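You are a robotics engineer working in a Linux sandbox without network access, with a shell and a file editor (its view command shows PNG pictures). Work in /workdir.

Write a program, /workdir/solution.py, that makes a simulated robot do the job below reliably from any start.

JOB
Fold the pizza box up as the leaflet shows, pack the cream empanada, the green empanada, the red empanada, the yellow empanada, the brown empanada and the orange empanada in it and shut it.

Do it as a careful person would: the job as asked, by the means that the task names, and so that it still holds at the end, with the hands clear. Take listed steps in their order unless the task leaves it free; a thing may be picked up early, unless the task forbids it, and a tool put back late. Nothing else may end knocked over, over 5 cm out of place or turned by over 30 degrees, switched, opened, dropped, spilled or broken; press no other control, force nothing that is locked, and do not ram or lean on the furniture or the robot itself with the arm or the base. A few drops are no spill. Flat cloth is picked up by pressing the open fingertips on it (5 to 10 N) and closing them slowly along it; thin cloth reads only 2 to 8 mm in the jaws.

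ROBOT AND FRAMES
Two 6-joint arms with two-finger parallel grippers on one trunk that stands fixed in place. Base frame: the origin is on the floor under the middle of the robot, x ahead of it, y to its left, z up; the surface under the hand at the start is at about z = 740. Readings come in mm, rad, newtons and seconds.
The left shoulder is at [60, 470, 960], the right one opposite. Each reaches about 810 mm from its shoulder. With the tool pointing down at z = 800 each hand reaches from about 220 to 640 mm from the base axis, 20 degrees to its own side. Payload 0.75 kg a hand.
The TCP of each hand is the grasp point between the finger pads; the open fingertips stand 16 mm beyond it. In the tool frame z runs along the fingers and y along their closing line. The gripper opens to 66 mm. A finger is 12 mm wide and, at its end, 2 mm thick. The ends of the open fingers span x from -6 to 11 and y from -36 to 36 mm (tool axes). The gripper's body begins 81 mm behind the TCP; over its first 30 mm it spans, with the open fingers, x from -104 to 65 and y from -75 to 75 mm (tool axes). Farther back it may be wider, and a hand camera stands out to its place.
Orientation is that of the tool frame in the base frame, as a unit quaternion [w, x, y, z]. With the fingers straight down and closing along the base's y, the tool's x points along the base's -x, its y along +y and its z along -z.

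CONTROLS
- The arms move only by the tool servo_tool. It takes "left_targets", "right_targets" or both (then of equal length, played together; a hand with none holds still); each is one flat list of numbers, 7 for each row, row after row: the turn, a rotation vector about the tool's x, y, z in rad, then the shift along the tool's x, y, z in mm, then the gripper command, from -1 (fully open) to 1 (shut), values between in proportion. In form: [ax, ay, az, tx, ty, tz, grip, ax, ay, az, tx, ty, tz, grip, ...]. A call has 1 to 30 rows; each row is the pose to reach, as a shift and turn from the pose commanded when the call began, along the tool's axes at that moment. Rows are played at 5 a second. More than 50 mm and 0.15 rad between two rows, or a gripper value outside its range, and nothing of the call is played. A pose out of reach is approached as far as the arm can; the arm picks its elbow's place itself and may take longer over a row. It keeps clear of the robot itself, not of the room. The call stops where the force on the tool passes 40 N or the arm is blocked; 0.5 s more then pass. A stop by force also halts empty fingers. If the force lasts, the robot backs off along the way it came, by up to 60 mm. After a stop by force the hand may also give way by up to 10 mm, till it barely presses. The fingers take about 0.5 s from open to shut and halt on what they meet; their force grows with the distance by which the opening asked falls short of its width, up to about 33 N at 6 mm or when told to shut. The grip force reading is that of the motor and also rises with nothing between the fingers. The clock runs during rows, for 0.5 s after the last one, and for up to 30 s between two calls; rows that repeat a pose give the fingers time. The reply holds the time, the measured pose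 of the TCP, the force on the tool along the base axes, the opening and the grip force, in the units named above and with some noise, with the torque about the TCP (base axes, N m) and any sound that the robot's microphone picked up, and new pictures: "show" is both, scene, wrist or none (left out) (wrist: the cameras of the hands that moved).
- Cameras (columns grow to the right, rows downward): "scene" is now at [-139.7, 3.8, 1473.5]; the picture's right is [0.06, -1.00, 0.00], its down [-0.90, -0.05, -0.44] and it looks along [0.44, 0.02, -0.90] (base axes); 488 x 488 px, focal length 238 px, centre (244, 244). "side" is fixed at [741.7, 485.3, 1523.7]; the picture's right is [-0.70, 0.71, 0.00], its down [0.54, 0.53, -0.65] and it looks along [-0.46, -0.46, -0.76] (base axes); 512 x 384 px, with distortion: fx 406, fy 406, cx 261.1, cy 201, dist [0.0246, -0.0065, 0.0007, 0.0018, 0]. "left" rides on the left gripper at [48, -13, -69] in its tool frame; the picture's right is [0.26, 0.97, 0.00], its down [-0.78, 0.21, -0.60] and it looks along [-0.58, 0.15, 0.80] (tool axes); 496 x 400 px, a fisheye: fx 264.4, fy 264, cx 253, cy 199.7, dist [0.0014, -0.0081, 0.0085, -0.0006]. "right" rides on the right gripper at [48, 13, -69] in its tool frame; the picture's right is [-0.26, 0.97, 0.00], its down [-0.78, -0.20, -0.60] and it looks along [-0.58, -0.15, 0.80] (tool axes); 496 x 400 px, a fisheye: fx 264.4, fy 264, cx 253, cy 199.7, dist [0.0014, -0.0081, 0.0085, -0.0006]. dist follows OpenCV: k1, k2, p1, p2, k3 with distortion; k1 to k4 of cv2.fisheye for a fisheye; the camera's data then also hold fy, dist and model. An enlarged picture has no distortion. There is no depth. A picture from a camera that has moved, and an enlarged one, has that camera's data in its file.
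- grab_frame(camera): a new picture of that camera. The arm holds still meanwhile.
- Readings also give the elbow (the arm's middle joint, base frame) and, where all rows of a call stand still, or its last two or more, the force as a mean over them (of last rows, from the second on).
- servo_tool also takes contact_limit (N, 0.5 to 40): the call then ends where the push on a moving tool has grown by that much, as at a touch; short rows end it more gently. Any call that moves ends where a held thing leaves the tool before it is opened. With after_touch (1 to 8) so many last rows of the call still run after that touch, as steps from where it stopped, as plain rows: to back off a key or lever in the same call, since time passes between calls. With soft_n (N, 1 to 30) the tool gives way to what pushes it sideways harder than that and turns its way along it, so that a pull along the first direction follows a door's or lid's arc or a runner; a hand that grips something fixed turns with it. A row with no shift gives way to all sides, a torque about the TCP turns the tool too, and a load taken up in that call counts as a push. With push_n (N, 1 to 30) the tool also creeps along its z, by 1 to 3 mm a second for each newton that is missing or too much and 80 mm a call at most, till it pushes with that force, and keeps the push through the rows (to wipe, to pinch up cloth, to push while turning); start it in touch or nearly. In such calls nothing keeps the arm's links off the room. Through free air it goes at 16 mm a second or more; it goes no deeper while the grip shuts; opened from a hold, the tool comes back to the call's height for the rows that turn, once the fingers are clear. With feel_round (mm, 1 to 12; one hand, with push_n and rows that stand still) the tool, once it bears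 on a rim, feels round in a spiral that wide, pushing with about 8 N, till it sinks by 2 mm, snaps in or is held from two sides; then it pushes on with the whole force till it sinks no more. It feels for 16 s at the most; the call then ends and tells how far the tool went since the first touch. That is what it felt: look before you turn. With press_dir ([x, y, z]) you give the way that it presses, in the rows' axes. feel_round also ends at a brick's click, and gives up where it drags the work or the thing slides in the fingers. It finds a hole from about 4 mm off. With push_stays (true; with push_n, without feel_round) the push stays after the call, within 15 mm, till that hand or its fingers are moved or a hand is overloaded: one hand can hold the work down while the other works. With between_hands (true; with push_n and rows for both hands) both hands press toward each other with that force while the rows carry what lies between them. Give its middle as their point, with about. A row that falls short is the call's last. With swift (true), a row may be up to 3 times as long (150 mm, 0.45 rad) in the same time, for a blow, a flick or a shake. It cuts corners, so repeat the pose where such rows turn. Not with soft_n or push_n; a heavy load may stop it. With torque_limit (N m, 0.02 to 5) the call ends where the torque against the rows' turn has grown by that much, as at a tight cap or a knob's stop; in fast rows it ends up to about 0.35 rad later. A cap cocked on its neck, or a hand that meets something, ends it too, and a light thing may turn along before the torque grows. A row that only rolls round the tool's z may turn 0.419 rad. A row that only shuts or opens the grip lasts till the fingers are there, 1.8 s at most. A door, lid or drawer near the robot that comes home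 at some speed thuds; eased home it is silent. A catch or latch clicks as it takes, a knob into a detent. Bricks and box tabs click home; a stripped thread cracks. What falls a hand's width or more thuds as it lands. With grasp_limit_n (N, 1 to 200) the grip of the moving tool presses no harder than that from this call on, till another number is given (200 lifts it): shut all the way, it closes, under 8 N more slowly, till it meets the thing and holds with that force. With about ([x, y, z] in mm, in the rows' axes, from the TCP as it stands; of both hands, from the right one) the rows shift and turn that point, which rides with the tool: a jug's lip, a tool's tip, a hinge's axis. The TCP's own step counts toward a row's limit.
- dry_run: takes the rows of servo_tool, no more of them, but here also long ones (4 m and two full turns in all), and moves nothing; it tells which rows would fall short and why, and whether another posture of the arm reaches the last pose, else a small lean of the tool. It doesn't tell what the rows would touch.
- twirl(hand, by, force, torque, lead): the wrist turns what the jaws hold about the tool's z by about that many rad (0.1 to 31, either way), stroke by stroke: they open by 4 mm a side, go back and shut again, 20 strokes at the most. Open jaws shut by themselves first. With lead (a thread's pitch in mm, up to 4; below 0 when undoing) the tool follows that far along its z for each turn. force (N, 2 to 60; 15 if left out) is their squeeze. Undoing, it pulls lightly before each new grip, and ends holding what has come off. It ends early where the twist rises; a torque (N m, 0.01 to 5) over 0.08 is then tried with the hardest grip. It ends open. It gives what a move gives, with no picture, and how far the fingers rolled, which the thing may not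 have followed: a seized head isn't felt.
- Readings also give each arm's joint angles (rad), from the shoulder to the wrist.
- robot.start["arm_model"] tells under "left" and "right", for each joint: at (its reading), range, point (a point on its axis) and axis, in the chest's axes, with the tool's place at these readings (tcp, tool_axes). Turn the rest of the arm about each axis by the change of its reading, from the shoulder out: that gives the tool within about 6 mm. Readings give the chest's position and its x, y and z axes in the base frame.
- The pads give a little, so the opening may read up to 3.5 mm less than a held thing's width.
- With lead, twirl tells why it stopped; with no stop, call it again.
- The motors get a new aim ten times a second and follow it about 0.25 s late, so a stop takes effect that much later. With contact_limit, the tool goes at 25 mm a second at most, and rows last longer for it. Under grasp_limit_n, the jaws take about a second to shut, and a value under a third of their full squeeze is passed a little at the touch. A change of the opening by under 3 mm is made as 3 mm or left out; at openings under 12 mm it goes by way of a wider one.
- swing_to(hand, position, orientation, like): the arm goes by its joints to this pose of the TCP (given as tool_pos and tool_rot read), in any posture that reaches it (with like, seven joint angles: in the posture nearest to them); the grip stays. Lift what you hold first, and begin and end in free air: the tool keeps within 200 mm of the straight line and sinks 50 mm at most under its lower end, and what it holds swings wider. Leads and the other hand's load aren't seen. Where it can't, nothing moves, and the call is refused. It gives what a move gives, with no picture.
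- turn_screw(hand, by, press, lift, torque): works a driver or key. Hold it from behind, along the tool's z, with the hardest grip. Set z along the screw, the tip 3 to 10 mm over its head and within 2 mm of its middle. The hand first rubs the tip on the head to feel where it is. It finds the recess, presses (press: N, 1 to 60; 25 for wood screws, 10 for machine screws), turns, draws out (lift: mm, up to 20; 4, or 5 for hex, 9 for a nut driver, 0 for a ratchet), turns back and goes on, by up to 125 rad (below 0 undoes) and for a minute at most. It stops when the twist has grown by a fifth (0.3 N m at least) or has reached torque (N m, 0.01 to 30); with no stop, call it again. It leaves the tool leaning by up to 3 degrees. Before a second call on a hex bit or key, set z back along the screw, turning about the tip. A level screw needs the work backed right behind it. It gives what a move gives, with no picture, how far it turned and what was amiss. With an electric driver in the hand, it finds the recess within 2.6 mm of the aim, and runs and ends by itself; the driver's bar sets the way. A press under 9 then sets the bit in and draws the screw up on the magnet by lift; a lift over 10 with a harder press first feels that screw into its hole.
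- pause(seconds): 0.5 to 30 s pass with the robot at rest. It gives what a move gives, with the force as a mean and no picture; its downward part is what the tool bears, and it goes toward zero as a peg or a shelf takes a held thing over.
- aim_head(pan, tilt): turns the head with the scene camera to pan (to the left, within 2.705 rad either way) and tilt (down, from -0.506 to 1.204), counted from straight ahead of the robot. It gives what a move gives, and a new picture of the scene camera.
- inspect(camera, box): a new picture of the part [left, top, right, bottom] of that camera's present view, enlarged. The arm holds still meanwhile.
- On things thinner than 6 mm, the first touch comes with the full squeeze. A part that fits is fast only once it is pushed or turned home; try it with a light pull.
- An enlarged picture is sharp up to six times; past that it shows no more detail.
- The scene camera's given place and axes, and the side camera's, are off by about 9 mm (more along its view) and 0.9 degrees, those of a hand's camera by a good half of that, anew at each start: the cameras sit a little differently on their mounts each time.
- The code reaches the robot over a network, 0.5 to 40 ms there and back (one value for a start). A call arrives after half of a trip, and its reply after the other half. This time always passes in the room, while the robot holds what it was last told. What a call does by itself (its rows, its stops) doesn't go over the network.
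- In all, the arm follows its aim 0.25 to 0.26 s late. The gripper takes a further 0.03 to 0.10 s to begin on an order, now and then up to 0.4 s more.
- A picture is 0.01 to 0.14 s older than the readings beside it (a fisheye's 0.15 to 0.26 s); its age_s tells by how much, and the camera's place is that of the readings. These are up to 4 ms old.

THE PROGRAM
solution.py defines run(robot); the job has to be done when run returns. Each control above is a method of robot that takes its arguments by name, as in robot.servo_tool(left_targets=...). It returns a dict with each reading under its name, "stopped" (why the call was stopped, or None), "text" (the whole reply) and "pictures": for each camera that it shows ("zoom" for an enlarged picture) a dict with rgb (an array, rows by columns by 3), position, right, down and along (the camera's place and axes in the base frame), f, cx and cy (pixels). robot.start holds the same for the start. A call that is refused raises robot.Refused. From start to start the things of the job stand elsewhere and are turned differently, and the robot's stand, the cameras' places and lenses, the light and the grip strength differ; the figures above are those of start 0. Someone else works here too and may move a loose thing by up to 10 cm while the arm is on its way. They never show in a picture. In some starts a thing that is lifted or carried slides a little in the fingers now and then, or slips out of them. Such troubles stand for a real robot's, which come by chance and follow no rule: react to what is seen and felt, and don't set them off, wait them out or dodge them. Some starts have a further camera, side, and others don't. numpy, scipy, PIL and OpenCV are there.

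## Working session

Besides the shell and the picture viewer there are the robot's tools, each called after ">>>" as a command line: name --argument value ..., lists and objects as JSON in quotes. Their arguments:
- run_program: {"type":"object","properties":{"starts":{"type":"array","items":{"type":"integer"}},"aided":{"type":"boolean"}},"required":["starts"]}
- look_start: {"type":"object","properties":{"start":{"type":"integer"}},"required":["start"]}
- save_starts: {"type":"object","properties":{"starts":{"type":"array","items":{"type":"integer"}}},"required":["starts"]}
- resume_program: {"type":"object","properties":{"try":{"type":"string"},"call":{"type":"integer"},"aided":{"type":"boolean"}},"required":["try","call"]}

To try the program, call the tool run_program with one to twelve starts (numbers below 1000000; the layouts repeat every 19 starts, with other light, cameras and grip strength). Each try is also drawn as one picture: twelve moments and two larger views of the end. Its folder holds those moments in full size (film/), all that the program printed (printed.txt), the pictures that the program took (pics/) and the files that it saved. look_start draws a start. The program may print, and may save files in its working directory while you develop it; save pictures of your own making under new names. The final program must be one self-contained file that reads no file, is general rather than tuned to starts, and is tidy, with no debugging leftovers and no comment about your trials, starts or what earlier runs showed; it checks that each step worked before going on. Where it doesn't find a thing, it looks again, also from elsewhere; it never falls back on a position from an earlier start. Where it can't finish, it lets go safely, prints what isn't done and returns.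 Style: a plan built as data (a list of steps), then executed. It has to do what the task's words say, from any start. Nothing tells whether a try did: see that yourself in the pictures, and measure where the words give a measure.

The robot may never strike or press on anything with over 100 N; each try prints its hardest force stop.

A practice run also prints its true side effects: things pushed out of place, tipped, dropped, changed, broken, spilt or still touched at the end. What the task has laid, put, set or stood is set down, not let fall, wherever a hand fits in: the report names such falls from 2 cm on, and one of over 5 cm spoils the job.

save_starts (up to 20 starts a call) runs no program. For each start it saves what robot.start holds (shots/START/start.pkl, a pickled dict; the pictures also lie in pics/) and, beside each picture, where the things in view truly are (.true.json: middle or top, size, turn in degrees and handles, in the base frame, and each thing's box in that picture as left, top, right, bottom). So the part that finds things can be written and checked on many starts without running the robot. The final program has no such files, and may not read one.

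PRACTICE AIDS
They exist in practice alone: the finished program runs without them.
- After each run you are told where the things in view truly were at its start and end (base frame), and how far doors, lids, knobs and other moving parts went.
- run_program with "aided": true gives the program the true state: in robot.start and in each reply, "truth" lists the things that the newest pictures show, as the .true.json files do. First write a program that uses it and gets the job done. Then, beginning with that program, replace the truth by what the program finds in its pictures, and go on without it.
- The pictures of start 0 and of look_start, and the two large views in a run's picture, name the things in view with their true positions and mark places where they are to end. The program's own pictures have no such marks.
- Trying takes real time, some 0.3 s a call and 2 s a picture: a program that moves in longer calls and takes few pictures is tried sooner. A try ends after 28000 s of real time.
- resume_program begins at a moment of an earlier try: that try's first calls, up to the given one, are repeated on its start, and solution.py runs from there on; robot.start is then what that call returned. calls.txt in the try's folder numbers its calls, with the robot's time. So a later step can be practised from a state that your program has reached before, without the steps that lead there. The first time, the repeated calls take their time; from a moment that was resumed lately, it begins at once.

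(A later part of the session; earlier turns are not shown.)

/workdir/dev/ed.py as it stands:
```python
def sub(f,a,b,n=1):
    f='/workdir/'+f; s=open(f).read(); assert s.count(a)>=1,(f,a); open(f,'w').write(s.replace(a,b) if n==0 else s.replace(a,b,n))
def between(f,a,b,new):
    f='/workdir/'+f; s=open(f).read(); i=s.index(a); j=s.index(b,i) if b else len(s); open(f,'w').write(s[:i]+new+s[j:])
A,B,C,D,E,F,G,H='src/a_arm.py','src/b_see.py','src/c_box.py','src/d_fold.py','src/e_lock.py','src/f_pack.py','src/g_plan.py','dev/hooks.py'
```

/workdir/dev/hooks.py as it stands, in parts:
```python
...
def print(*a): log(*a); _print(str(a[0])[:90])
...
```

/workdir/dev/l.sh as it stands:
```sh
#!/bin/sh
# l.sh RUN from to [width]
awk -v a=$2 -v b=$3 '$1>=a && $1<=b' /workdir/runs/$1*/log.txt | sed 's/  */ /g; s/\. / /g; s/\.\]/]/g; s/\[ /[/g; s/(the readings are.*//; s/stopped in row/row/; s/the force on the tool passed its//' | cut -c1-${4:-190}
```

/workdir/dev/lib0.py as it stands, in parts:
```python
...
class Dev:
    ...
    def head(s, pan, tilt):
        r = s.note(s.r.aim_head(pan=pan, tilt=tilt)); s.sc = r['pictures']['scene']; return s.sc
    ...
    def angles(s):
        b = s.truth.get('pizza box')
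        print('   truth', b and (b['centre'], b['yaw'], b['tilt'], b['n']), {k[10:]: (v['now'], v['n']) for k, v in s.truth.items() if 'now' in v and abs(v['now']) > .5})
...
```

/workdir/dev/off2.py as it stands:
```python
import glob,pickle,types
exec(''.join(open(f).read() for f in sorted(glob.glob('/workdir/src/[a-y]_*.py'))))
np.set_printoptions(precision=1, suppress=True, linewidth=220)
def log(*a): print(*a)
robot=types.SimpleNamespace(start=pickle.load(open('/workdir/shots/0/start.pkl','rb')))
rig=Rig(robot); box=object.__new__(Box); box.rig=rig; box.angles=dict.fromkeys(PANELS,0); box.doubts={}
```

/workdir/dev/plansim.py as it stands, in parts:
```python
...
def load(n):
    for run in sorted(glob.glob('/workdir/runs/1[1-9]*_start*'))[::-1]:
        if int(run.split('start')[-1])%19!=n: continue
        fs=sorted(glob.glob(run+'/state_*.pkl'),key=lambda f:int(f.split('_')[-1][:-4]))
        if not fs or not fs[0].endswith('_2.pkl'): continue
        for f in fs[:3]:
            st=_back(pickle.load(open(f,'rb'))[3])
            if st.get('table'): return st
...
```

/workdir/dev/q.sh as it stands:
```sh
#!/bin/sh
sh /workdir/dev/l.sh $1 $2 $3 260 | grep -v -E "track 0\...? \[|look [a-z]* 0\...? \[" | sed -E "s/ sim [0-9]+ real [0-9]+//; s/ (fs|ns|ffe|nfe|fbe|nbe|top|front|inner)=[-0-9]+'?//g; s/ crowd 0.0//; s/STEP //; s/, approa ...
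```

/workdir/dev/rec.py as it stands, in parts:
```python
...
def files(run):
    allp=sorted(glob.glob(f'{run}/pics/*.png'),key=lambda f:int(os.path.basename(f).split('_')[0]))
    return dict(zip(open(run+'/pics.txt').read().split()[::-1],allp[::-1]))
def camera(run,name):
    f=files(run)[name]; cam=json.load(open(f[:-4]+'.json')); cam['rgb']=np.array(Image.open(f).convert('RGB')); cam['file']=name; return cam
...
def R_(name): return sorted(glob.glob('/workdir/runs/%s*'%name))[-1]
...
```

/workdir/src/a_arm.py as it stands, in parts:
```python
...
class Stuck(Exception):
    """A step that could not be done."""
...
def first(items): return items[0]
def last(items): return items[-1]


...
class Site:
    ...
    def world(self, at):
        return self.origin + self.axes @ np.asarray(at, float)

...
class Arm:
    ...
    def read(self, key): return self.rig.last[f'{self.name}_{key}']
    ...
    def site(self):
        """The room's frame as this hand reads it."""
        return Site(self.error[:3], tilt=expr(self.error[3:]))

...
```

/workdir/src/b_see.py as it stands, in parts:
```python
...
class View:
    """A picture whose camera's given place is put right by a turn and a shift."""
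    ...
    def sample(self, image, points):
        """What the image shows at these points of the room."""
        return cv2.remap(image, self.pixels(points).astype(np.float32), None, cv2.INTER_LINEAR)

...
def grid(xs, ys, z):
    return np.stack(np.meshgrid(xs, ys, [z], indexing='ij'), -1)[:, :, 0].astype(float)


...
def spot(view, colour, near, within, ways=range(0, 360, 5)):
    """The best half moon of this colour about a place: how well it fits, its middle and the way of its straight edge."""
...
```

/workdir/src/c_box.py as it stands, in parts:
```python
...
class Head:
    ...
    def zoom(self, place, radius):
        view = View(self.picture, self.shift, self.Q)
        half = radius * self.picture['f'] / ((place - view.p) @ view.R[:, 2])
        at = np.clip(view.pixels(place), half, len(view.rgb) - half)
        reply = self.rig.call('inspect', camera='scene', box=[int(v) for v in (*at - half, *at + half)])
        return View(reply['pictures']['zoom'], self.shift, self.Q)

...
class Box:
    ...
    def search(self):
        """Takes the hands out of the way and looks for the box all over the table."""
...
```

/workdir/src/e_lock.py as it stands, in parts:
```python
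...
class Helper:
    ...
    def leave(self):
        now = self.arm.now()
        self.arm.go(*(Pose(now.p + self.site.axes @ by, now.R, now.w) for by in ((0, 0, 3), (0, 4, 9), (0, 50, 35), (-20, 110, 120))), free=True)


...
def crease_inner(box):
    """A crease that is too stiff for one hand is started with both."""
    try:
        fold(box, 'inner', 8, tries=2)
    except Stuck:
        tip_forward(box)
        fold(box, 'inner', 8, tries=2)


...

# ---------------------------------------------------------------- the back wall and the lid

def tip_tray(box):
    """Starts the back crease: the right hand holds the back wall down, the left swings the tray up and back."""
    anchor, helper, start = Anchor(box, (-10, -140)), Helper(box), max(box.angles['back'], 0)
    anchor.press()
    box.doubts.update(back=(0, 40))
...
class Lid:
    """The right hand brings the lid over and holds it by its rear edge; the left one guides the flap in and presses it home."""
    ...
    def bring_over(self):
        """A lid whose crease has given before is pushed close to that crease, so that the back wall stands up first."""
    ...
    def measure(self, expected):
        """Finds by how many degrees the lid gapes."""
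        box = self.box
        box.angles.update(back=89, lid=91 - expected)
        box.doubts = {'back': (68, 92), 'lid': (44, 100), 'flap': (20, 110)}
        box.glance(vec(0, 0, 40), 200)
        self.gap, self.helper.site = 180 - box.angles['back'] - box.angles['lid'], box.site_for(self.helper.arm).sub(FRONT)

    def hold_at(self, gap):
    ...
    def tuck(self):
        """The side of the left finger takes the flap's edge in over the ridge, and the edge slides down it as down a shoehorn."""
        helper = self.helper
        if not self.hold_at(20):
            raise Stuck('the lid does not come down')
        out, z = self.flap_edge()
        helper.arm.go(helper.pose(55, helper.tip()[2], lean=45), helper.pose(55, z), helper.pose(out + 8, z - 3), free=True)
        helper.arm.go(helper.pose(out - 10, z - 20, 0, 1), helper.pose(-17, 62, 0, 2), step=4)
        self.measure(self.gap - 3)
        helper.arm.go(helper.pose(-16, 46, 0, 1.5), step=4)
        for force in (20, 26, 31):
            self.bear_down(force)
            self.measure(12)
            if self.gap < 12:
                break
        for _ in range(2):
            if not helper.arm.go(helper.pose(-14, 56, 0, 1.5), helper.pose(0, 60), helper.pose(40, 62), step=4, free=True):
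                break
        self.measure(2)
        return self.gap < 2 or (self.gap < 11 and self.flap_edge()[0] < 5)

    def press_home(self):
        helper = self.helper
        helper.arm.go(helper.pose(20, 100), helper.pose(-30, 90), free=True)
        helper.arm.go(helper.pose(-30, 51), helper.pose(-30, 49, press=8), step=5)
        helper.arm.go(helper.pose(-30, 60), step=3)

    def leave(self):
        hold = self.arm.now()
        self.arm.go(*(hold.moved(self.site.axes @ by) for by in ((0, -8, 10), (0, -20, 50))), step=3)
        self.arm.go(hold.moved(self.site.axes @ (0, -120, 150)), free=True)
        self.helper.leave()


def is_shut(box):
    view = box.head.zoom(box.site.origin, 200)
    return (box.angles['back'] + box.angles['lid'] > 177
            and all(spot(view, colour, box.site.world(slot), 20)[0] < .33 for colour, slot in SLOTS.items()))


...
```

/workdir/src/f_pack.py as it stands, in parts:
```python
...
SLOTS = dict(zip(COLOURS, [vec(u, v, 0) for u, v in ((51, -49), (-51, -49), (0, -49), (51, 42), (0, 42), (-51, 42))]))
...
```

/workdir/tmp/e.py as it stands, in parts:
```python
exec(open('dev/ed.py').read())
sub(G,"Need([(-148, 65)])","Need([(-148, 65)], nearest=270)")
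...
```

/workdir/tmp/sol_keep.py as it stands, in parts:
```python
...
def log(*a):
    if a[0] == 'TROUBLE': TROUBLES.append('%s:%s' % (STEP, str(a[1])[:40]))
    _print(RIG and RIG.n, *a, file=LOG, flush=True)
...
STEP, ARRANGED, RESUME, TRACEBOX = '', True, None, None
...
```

```bash
cd /workdir; python3 - <<'EOF'
exec(open('dev/ed.py').read())
sub(E,'''        if not self.hold_at(20):
            raise Stuck('the lid does not come down')
''','''        if not self.hold_at(20):
            if self.gap < TUCKED:
                return True
            raise Stuck('the lid does not come down')
''')
sub(E,'''as down a shoehorn."""''','''as down a shoehorn.

        Returns whether the flap is in; it is if the lid stays down when the right hand rises."""''')
between(E,"def is_shut(box):","    except Stuck:\n        box.angles.update(back=54",'''def is_shut(box, gap):
    """Whether the lid hides the empanadas and gapes by less than so many degrees."""
    view = box.head.zoom(box.site.origin, 200)
    return (180 - box.angles['back'] - box.angles['lid'] < gap
            and all(spot(view, colour, box.site.world(slot), 20)[0] < .33 for colour, slot in SLOTS.items()))


def shut(box):
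    tucked, lid = is_shut(box, TUCKED), Lid(box)
    try:
        if not tucked:
            lid.bring_over()
        if tucked or any(lid.tuck() for _ in range(3)):
            lid.press_home()
        lid.leave()
        lid.measure(0)
        if not is_shut(box, HOME):
            raise Stuck('the lid does not stay shut')
''')
sub(E,'''# ---------------------------------------------------------------- the back wall and the lid

''','''# ---------------------------------------------------------------- the back wall and the lid

TUCKED, HOME = 7, 1.5                               # degrees that the lid may gape with its flap in, and when shut


''')
EOF
sed -n '/^def is_shut/,$p' src/e_lock.py; grep -n "STEP shut" runs/161_start160/log.txt runs/161_start163/log.txt | cut -c1-80; cat dev/x1.py
```

```text
def is_shut(box, gap):
    """Whether the lid hides the empanadas and gapes by less than so many degrees."""
    view = box.head.zoom(box.site.origin, 200)
    return (180 - box.angles['back'] - box.angles['lid'] < gap
            and all(spot(view, colour, box.site.world(slot), 20)[0] < .33 for colour, slot in SLOTS.items()))


def shut(box):
    tucked, lid = is_shut(box, TUCKED), Lid(box)
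    try:
        if not tucked:
            lid.bring_over()
        if tucked or any(lid.tuck() for _ in range(3)):
            lid.press_home()
        lid.leave()
        lid.measure(0)
        if not is_shut(box, HOME):
            raise Stuck('the lid does not stay shut')
    except Stuck:
        box.angles.update(back=54, lid=54)
        box.doubts = {'back': (30, 92), 'lid': (30, 96), 'flap': (20, 100)}
        raise
runs/161_start160/log.txt:408:1228 STEP shut the lid  sim 1795 real 3168 [332 -2
runs/161_start163/log.txt:357:996 STEP shut the lid  sim 1462 real 2538 [350 -59
RESUME=('155_start117',820); TRACE=()
def setup(robot):
    between('pack the cream','pack the cream'); PLAN.append(Step('the end now', None, lambda box: None))
_carry=carry
def inhand(arm):
    RIG.call('grab_frame',camera=arm.name); now=arm.now()
    es=[t for t in RIG.things if t['name']=='empanada']; t=min(es,key=lambda t:norm(vec(*t['centre'])-now.tip()))
    log('   inhand',now.tip(),'w%.1f g%.1f'%(now.w,arm.grip()),(vec(*t['centre'])-now.tip())@now.R,'z %.0f yaw %.0f/%.0f tilt %.0f'%(t['centre'][2],t['yaw']%180,bearing(now.R[:,1])%180,t['tilt']))
def carry(box,colour,arm,*way,**o):
    if o.get('step')==24:
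        a=arm.goal
        for t in (.25,.5,.65,.8,1): _carry(box,colour,arm,a.blend(way[0],t),**o); inhand(arm)
    else: inhand(arm); _carry(box,colour,arm,*way,**o); inhand(arm)
```

```bash
cd /workdir; cat > dev/moved.py <<'EOF'
import glob,pickle,sys,numpy as np,re
for r in sorted(sum((glob.glob('/workdir/runs/%s_*'%a) for a in sys.argv[1:]),[])):
    fs=sorted(glob.glob(r+'/state_*.pkl'),key=lambda f:int(f.split('_')[-1][:-4])); first={}; last={}; out={}
    steps=[(int(l.split()[0]),''.join(w[0] for w in re.search(r'STEP (.*?) +sim',l)[1].split())) for l in open(r+'/log.txt') if ' STEP ' in l]
    for f in fs:
        T=pickle.load(open(f,'rb'))[0]['truth']
        for k in ('baking sheet','pizza box leaflet'):
            if k in T:
                v=np.array([*T[k]['centre'][:2],T[k]['yaw']]); first.setdefault(k,v)
                if k in last and np.abs(v-last[k]).max()>2.5: out.setdefault(k,[]).append('%s@%d:%.0f/%.0f'%([s for n,s in steps if n<T[k]['n']][-1],T[k]['n'],np.hypot(*(v-first[k])[:2]),v[2]-first[k][2]))
                if k not in last or np.abs(v-last[k]).max()>2.5: last[k]=v
    n=int(r.split('start')[-1])
    if out: print(n,'L%d'%(n%19),*['%s %s'%(k.split()[-1],' '.join(v)) for k,v in out.items()])
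EOF
python3 dev/moved.py 155 160 161
```

```text
106 L11 leaflet ttfbei@340:26/-6 sheet ctiw@406:4/1
110 L15 leaflet ttfbei@384:9/3
113 L18 leaflet ttnbei@438:9/3
122 L8 sheet mrbts@77:41/0
127 L13 leaflet rtfs@187:4/0 ttnbei@412:20/-2 sheet ctiw@521:10/-2 ptge@1077:12/-1 ptoe@1223:16/-1 stl1@1326:26/-3
128 L14 sheet dtbcots@50:28/0
131 L17 sheet ctiw@505:5/2 ptoe@1105:93/-2
133 L0 sheet ltnfe@228:5/-2 ptce@860:3/-2 ptge@914:6/-3 leaflet ttfbei@406:22/3
135 L2 leaflet rtfs@186:5/1
139 L6 sheet btnwu@775:11/-3
143 L10 leaflet ttnbei@395:13/-3 ttffei@463:31/1 sheet ptoe@1122:4/-1
146 L13 leaflet ttfbei@456:19/-4 sheet ctiw@514:11/-3
147 L14 sheet dtbcots@45:8/2
148 L15 leaflet ttnbei@359:6/2 sheet ctiw@473:4/2
150 L17 sheet ptoe@1029:97/-4
159 L7 sheet stbtts@913:9/-2
160 L8 sheet mrbts@77:38/0
163 L11 leaflet ttfbei@363:39/-1 sheet ctiw@417:5/2
164 L12 sheet ctiw@468:4/2
165 L13 leaflet rtfs@216:6/0 ttnfei@403:20/0 sheet ctiw@635:12/-2 ptge@1373:13/-1 ptye@1469:16/-1
166 L14 sheet dtbcots@46:3/1
169 L17 sheet ctiw@452:8/2 ptoe@1003:103/0
170 L18 leaflet ttnbei@387:3/1
```

```bash
cd /workdir; sh dev/l.sh 161_start163 320 390 130 | grep -v "look\|measure"; python3 - <<'EOF'
import pickle,glob
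for r in ('161_start163','155_start106','160_start143','160_start133','161_start165','160_start146'):
    last=None
    for f in sorted(glob.glob('/workdir/runs/%s/state_*.pkl'%r),key=lambda f:int(f.split('_')[-1][:-4])):
        T=pickle.load(open(f,'rb'))[0]['truth']; t=T.get('pizza box leaflet')
        if t and (t['centre'],t['yaw'])!=last: last=(t['centre'],t['yaw']); print(r,t['n'],t['centre'],t['yaw'],t['tilt'],t.get('size'),T['pizza box']['centre'][:2],T['pizza box']['yaw'])
EOF
python3 dev/m.py 161_start163 4 370 322-372
```

```text
320 near front ear land 20-8 21-8 21-7 10+7 11+8 => 74
320 STEP turn the near back ear in sim 484 real 919 [408 -162 -9 t0] fs=89 ns=83 ffe=-17 nfe=74 fbe=-22 nbe=-8
320 arranged [402.6 -162.3 -8.8] strain 0.0 crowd 0.0
323 track 0.66 [403 -162] -9 err [-5.5 -0.4] 0.3
333 ! right hand out of reach, approached as far as the arm can: row 2 (row 2: the arm would meet the robot's body; short by 2.0 m
338 track 0.67 [396 -161] -7 err [-5.9 -1.3] 0.8
340 near back ear land 12+10 11+10 11-10 26-9 24-9 => 67
340 STEP turn the far back ear in sim 516 real 976 [402 -160 -8 t0] fs=89 ns=80 ffe=-17 nfe=73 fbe=-22 nbe=67
343 track 0.62 [396 -161] -7 err [-5.9 -1 ] 0.7
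353 track 0.67 [338 -229] -7 err [-5.2 -1.5] 0.0
353 arranged [337.8 -229.5 -7 ] strain 0.0 crowd 0.0
356 track 0.67 [338 -230] -7 err [-5.3 -1.6] 0.1
371 track 0.65 [334 -234] -8 err [-4.8 -1.6] 0.4
373 far back ear land 23-8 14+9 11+9 17+3 26-9 => 70
373 STEP turn the far front ear in sim 565 real 1053 [339 -232 -8 t0] fs=80 ns=80 ffe=-17 nfe=73 fbe=70 nbe=66
373 arranged [334.2 -233.6 -7.6] strain 0.0 crowd 0.0
376 track 0.64 [334 -233] -8 err [-5 -1.3] 0.3
161_start163 48 [637.0, -293.0, 873.0] -92.0 0 [420.0, 193.0, 265.0] [365.0, -146.0] 177.0
161_start163 363 [675.0, -302.0, 873.0] -93.0 0 [420.0, 193.0, 265.0] [339.0, -232.0] 172.0
155_start106 47 [637.0, -293.0, 873.0] -92.0 0 [420.0, 193.0, 265.0] [365.0, -147.0] 178.0
155_start106 340 [661.0, -303.0, 873.0] -98.0 0 [420.0, 193.0, 265.0] [392.0, -160.0] 165.0
160_start143 206 [658.0, -254.0, 873.0] -82.0 0 [420.0, 193.0, 265.0] [408.0, -332.0] -180.0
160_start143 395 [671.0, -257.0, 873.0] -85.0 0 [420.0, 193.0, 265.0] [448.0, -493.0] -161.0
160_start143 463 [688.0, -260.0, 873.0] -81.0 0 [420.0, 193.0, 265.0] [444.0, -493.0] -162.0
160_start133 70 [655.0, -216.0, 873.0] -94.0 0 [420.0, 193.0, 265.0] [360.0, -113.0] 173.0
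160_start133 406 [677.0, -215.0, 873.0] -91.0 0 [420.0, 193.0, 265.0] [393.0, -133.0] 179.0
161_start165 2 [618.0, -408.0, 873.0] -97.0 0 [420.0, 193.0, 265.0] [342.0, -364.0] 163.0
161_start165 216 [624.0, -409.0, 873.0] -97.0 0 [420.0, 193.0, 265.0] [330.0, -538.0] 159.0
161_start165 403 [637.0, -413.0, 873.0] -97.0 0 [420.0, 193.0, 265.0] [375.0, -269.0] 173.0
161_start165 504 [637.0, -414.0, 873.0] -97.0 0 [420.0, 193.0, 265.0] [385.0, -267.0] 156.0
160_start146 35 [620.0, -409.0, 873.0] -97.0 0 [420.0, 193.0, 265.0] [326.0, -532.0] 158.0
160_start146 216 [621.0, -409.0, 873.0] -97.0 0 [420.0, 193.0, 265.0] [331.0, -539.0] 162.0
160_start146 456 [638.0, -415.0, 873.0] -101.0 0 [420.0, 193.0, 265.0] [336.0, -284.0] 170.0
/workdir/runs/161_start163 12
```

View /workdir/tmp/m.png

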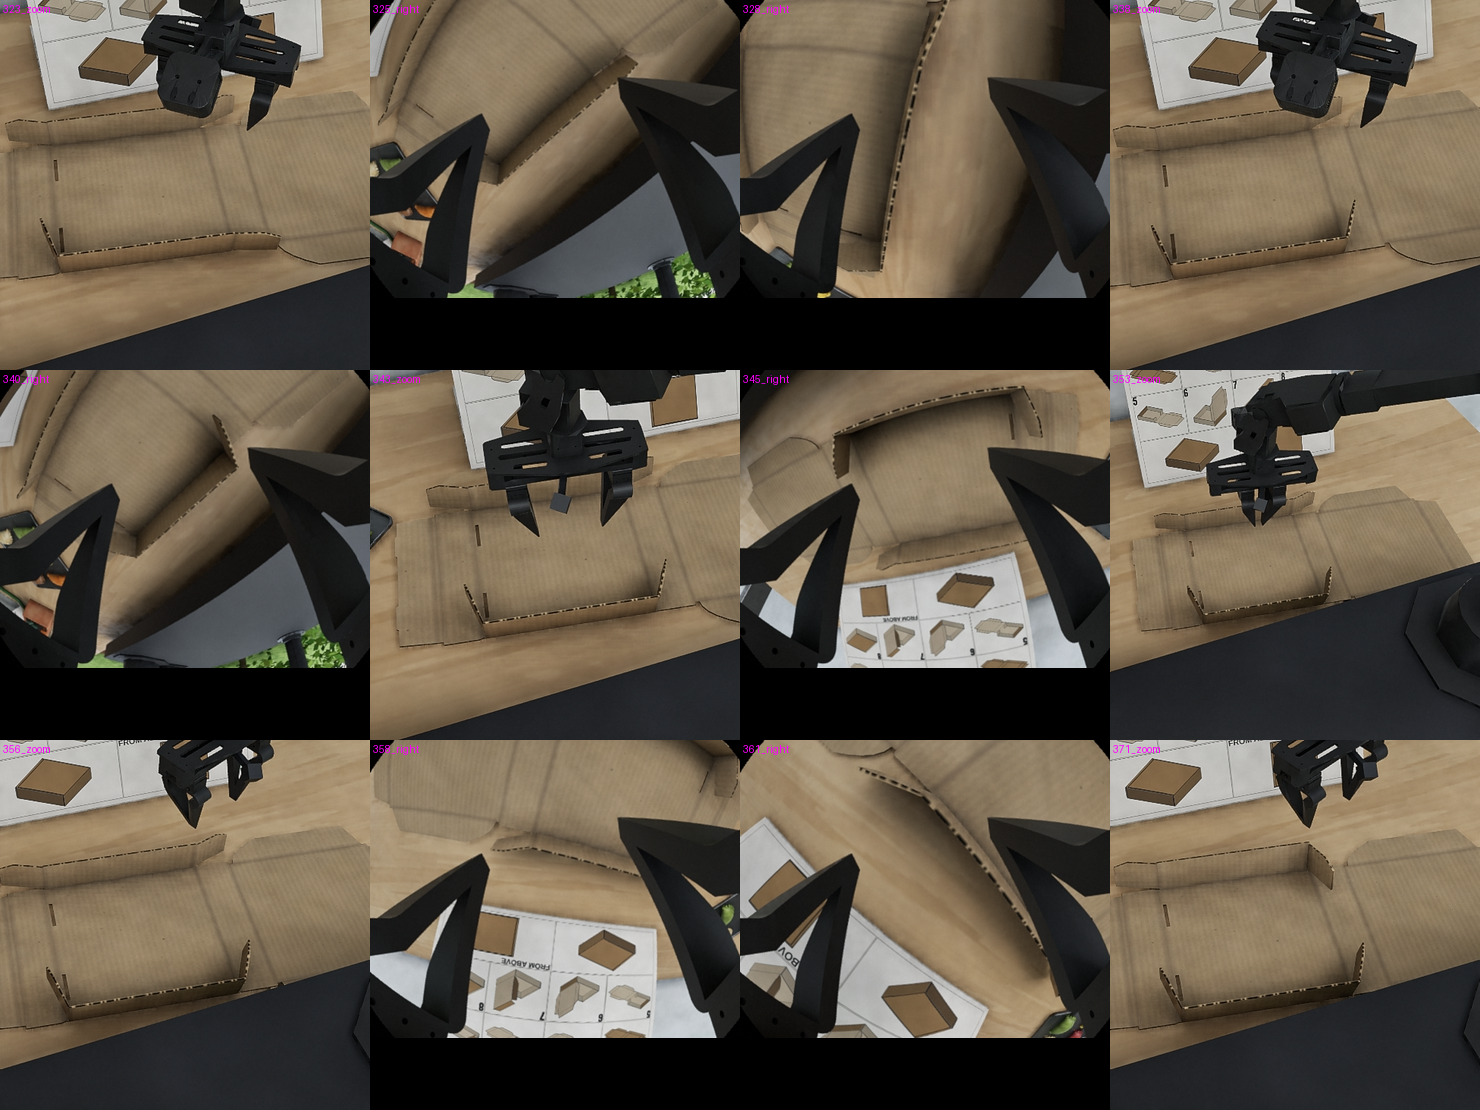

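```bash
cd /workdir; cat > tmp/lf.py <<'EOF'
exec(open('/workdir/dev/rec.py').read())
import re
for run,y in (('161_start163',-200),('155_start106',-200),('160_start143',-330),('160_start133',-150),('161_start165',-380),('160_start146',-380)):
    R=R_(run); load(run,60); last=None; prev=0
    steps=[(int(l.split()[0]),re.search(r'STEP (.*?) +sim',l)[1],re.search(r'\[.*?\]',l)[0]) for l in open(R+'/log.txt') if ' STEP ' in l]
    for name in sorted([k for k in files(R) if k.endswith('zoom')],key=lambda k:int(k.split('_')[0])):
        n=int(name.split('_')[0])
        if n>560: break
        v=View(camera(R,name),box.head.shift,box.head.Q)
        P=grid(np.arange(480,640,1.),np.arange(y-40,y+41,10),740); rgb=v.sample(v.rgb,P).astype(float)
        white=(rgb.min(2)>90)&((rgb[...,0]-rgb[...,2])<.17*rgb[...,0]); wood=(rgb[...,0]>60)&((rgb[...,0]-rgb[...,2])>.22*rgb[...,0])
        xs=[480+i for j in range(white.shape[1]) for i in [np.argmax(np.convolve(white[:,j],np.ones(4),'valid')>3)] if i>6 and wood[i-6:i-2,j].all()]
        if len(xs)>=4:
            x=np.median(xs)
            if last is None or abs(x-last)>4: print(run,prev,n,x,[s for s in steps if s[0]<n][-1][1:]); last=x
            prev=n
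EOF
python3 tmp/lf.py
```

```text
161_start163 0 7 541.0 ('find the blank', '[366 -149 -2 t0]')
161_start163 179 203 546.0 ('lift the near front ear', '[366 -142 -10 t0]')
161_start163 235 323 582.0 ('turn the near back ear in', '[408 -162 -9 t0]')
155_start106 0 7 543.0 ('find the blank', '[366 -149 -2 t0]')
155_start106 209 303 578.5 ('turn the near back ear in', '[403 -159 -16 t0]')
160_start143 0 7 566.0 ('find the blank', '[332 -224 -23 t0]')
160_start143 53 63 570.5 ('lift the far back ear', '[332 -224 -23 t0]')
160_start143 206 209 566.0 ('lift the near front ear', '[357 -459 -23 t0]')
160_start143 233 310 577.0 ('raise the near side', '[413 -335 1 t0]')
160_start143 329 348 590.5 ('raise the near side', '[413 -335 1 t0]')
160_start143 353 363 576.5 ('turn the near front ear in', '[445 -334 2 t0]')
160_start143 410 413 581.5 ('turn the near back ear in', '[384 -306 4 t0]')
160_start143 430 455 600.0 ('turn the far front ear in', '[443 -493 18 t0]')
160_start133 0 6 568.0 ('find the blank', '[362 -110 -8 t0]')
160_start133 255 297 575.0 ('raise the near side', '[396 -134 -17 t0]')
160_start133 297 335 587.0 ('turn the near front ear in', '[396 -130 5 t0]')
161_start165 0 7 529.0 ('find the blank', '[342 -364 -17 t0]')
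161_start165 241 252 534.0 ('lift the near front ear', '[330 -538 -21 t0]')
161_start165 306 393 548.0 ('turn the near front ear in', '[401 -270 -6 t0]')
161_start165 439 449 557.0 ('turn the near back ear in', '[373 -270 -7 t0]')
161_start165 451 460 548.0 ('turn the near back ear in', '[373 -270 -7 t0]')
161_start165 474 484 554.0 ('turn the near back ear in', '[373 -270 -7 t0]')
161_start165 486 495 547.0 ('turn the near back ear in', '[373 -270 -7 t0]')
160_start146 0 7 525.0 ('find the blank', '[342 -364 -17 t0]')
160_start146 265 404 569.0 ('turn the near back ear in', '[400 -299 -11 t0]')
160_start146 404 407 574.0 ('turn the near back ear in', '[400 -299 -11 t0]')
160_start146 407 424 559.0 ('turn the near back ear in', '[400 -299 -11 t0]')
160_start146 424 429 551.5 ('turn the far back ear in', '[423 -260 -11 t0]')
160_start146 429 442 547.0 ('turn the far back ear in', '[423 -260 -11 t0]')
```

```bash
cd /workdir; for r in "161_start163 160 322" "155_start106 160 303"; do sh dev/l.sh $r 230 | grep -v "look\|measure" | sed -E "s/ sim [0-9]+ real [0-9]+//; s/ err.*//; s/ \|[0-9]+ w[-0-9]+ g[0-9]+ F[-0-9]+,[-0-9]+//g" | cut -c1-130; echo; done; python3 dev/m.py 161_start163 4 370 235-300
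```

```text
161 track 0.66 [360 -143] -10
163 far side flatten to 165 d47 w18/15 g9 F 5,20 6,22 7,24 8,17 7,24 => 88 [366 -142 -10 t0] fs=90 ffe=-22 fbe=-22
163 STEP lift the near front ear [366 -142 -10 t0] fs=90 ffe=-22 fbe=-22
166 track 0.63 [360 -144] -10
176 track 0.67 [395 -160] -11
176 arranged [395.5 -159.6 -10.5] strain 0.0 crowd 0.0
179 track 0.62 [395 -160] -11
203 track 0.63 [396 -164] -9
205 near front ear c -2.2:1.09 w65 g8 F4,24 => 19 [402 -163 -10 t0] fs=90 ffe=-22 nfe=18 fbe=-22'
205 STEP start the near side [402 -163 -10 t0] fs=90 ffe=-22 nfe=18 fbe=-22
205 arranged [396.2 -164 -9.5] strain 0.0 crowd 0.0
207 track 0.64 [396 -164] -10
231 track 0.60 [401 -163] -9
233 near corner c -1.5:0.54 w63 g8 F0,23 => 30 [407 -162 -10 t0] fs=90 ns=14 ffe=-16 nfe=20 fbe=-22'
233 STEP raise the near side [407 -162 -10 t0] fs=90 ns=14 ffe=-16 nfe=20 fbe=-22
233 arranged [401.3 -162.7 -9.2] strain 0.0 crowd 0.0
235 track 0.65 [401 -163] -9
260 track 0.62 [406 -163] -9
262 near side c -1.5:0.57 w61 g5 F-1,26 => 30 [412 -162 -10 t0] fs=90 ns=30 ffe=-16 nfe=20 fbe=-22'
279 track 0.61 [407 -165] -10
281 near side flatten to 138 d17 w12/11 g3 F 8,18 8,20 10,23 3,18 13,24 => 61 [411 -164 -10 t0] fs=89 ns=62 ffe=-16 nfe=15 fbe=-22
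296 track 0.62 [404 -161] -8
298 near side flatten to 156 d33 w17/15 g10 F 8,19 6,19 7,22 11,18 11,23 => 83 [410 -160 -9 t0] fs=89 ns=85 ffe=-17 fbe=-22' nbe=-
298 STEP turn the near front ear in [410 -160 -9 t0] fs=89 ns=85 ffe=-17 fbe=-22 nbe=-8
298 arranged [404.1 -160.8 -8.4] strain 0.0 crowd 0.0
301 track 0.62 [404 -161] -8
318 track 0.63 [403 -162] -9
320 near front ear land 20-8 21-8 21-7 10+7 11+8 => 74
320 STEP turn the near back ear in [408 -162 -9 t0] fs=89 ns=83 ffe=-17 nfe=74 fbe=-22 nbe=-8
320 arranged [402.6 -162.3 -8.8] strain 0.0 crowd 0.0

182 track 0.61 [384 -155] -15
184 near front ear c -1.5:1.14 w65 g10 F8,23 => 19 [389 -154 -15 t0] fs=85 ffe=-7 nfe=17
184 STEP start the near side [389 -154 -15 t0] fs=85 ffe=-7 nfe=17
184 arranged [383.5 -155.4 -14.8] strain 0.0 crowd 0.0
187 track 0.63 [384 -155] -15
209 track 0.60 [390 -153] -14
211 near corner c -2.9:0.65 w62 g7 F-1,28 => 28 [395 -152 -14 t0] fs=84 ns=14 ffe=-7 nfe=18
211 STEP raise the near side [395 -152 -14 t0] fs=84 ns=14 ffe=-7 nfe=18
211 arranged [390 -153.2 -13.7] strain 0.0 crowd 0.0
214 track 0.62 [390 -153] -14
240 track 0.62 [386 -150] -15
242 near side c -1.5:1.14 w65 g12 F-1,20 => 34 [391 -149 -16 t0] fs=84 ns=35 ffe=-7' nfe=18
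257 track 0.57 [400 -155] -15
259 near side flatten to 140 d18 w10/12 g0 F 6,21 7,19 9,22 9,25 6,18 => 68 [405 -154 -16 t0] fs=84 ns=69 ffe=-7' nfe=10
277 track 0.58 [401 -154] -16
279 near side flatten to 161 d38 w16/14 g9 F 6,17 7,19 8,20 3,16 10,20 => 84 [406 -154 -16 t0] fs=84 ns=85 ffe=-7' nfe=-3 nbe=-6
279 STEP turn the near front ear in [406 -154 -16 t0] fs=84 ns=85 ffe=-7 nfe=-3 nbe=-6
279 arranged [400.9 -154.2 -15.6] strain 0.0 crowd 0.0
281 track 0.62 [401 -154] -16
298 track 0.65 [399 -160] -16
300 near front ear land 20-8 21-8 22-7 12+7 11+8 => 75
300 STEP turn the near back ear in [403 -159 -16 t0] fs=84 ns=83 nfe=76 nbe=-6
300 arranged [398.5 -159.9 -15.6] strain 0.0 crowd 0.0
303 track 0.66 [398 -160] -16

/workdir/runs/161_start163 11
```

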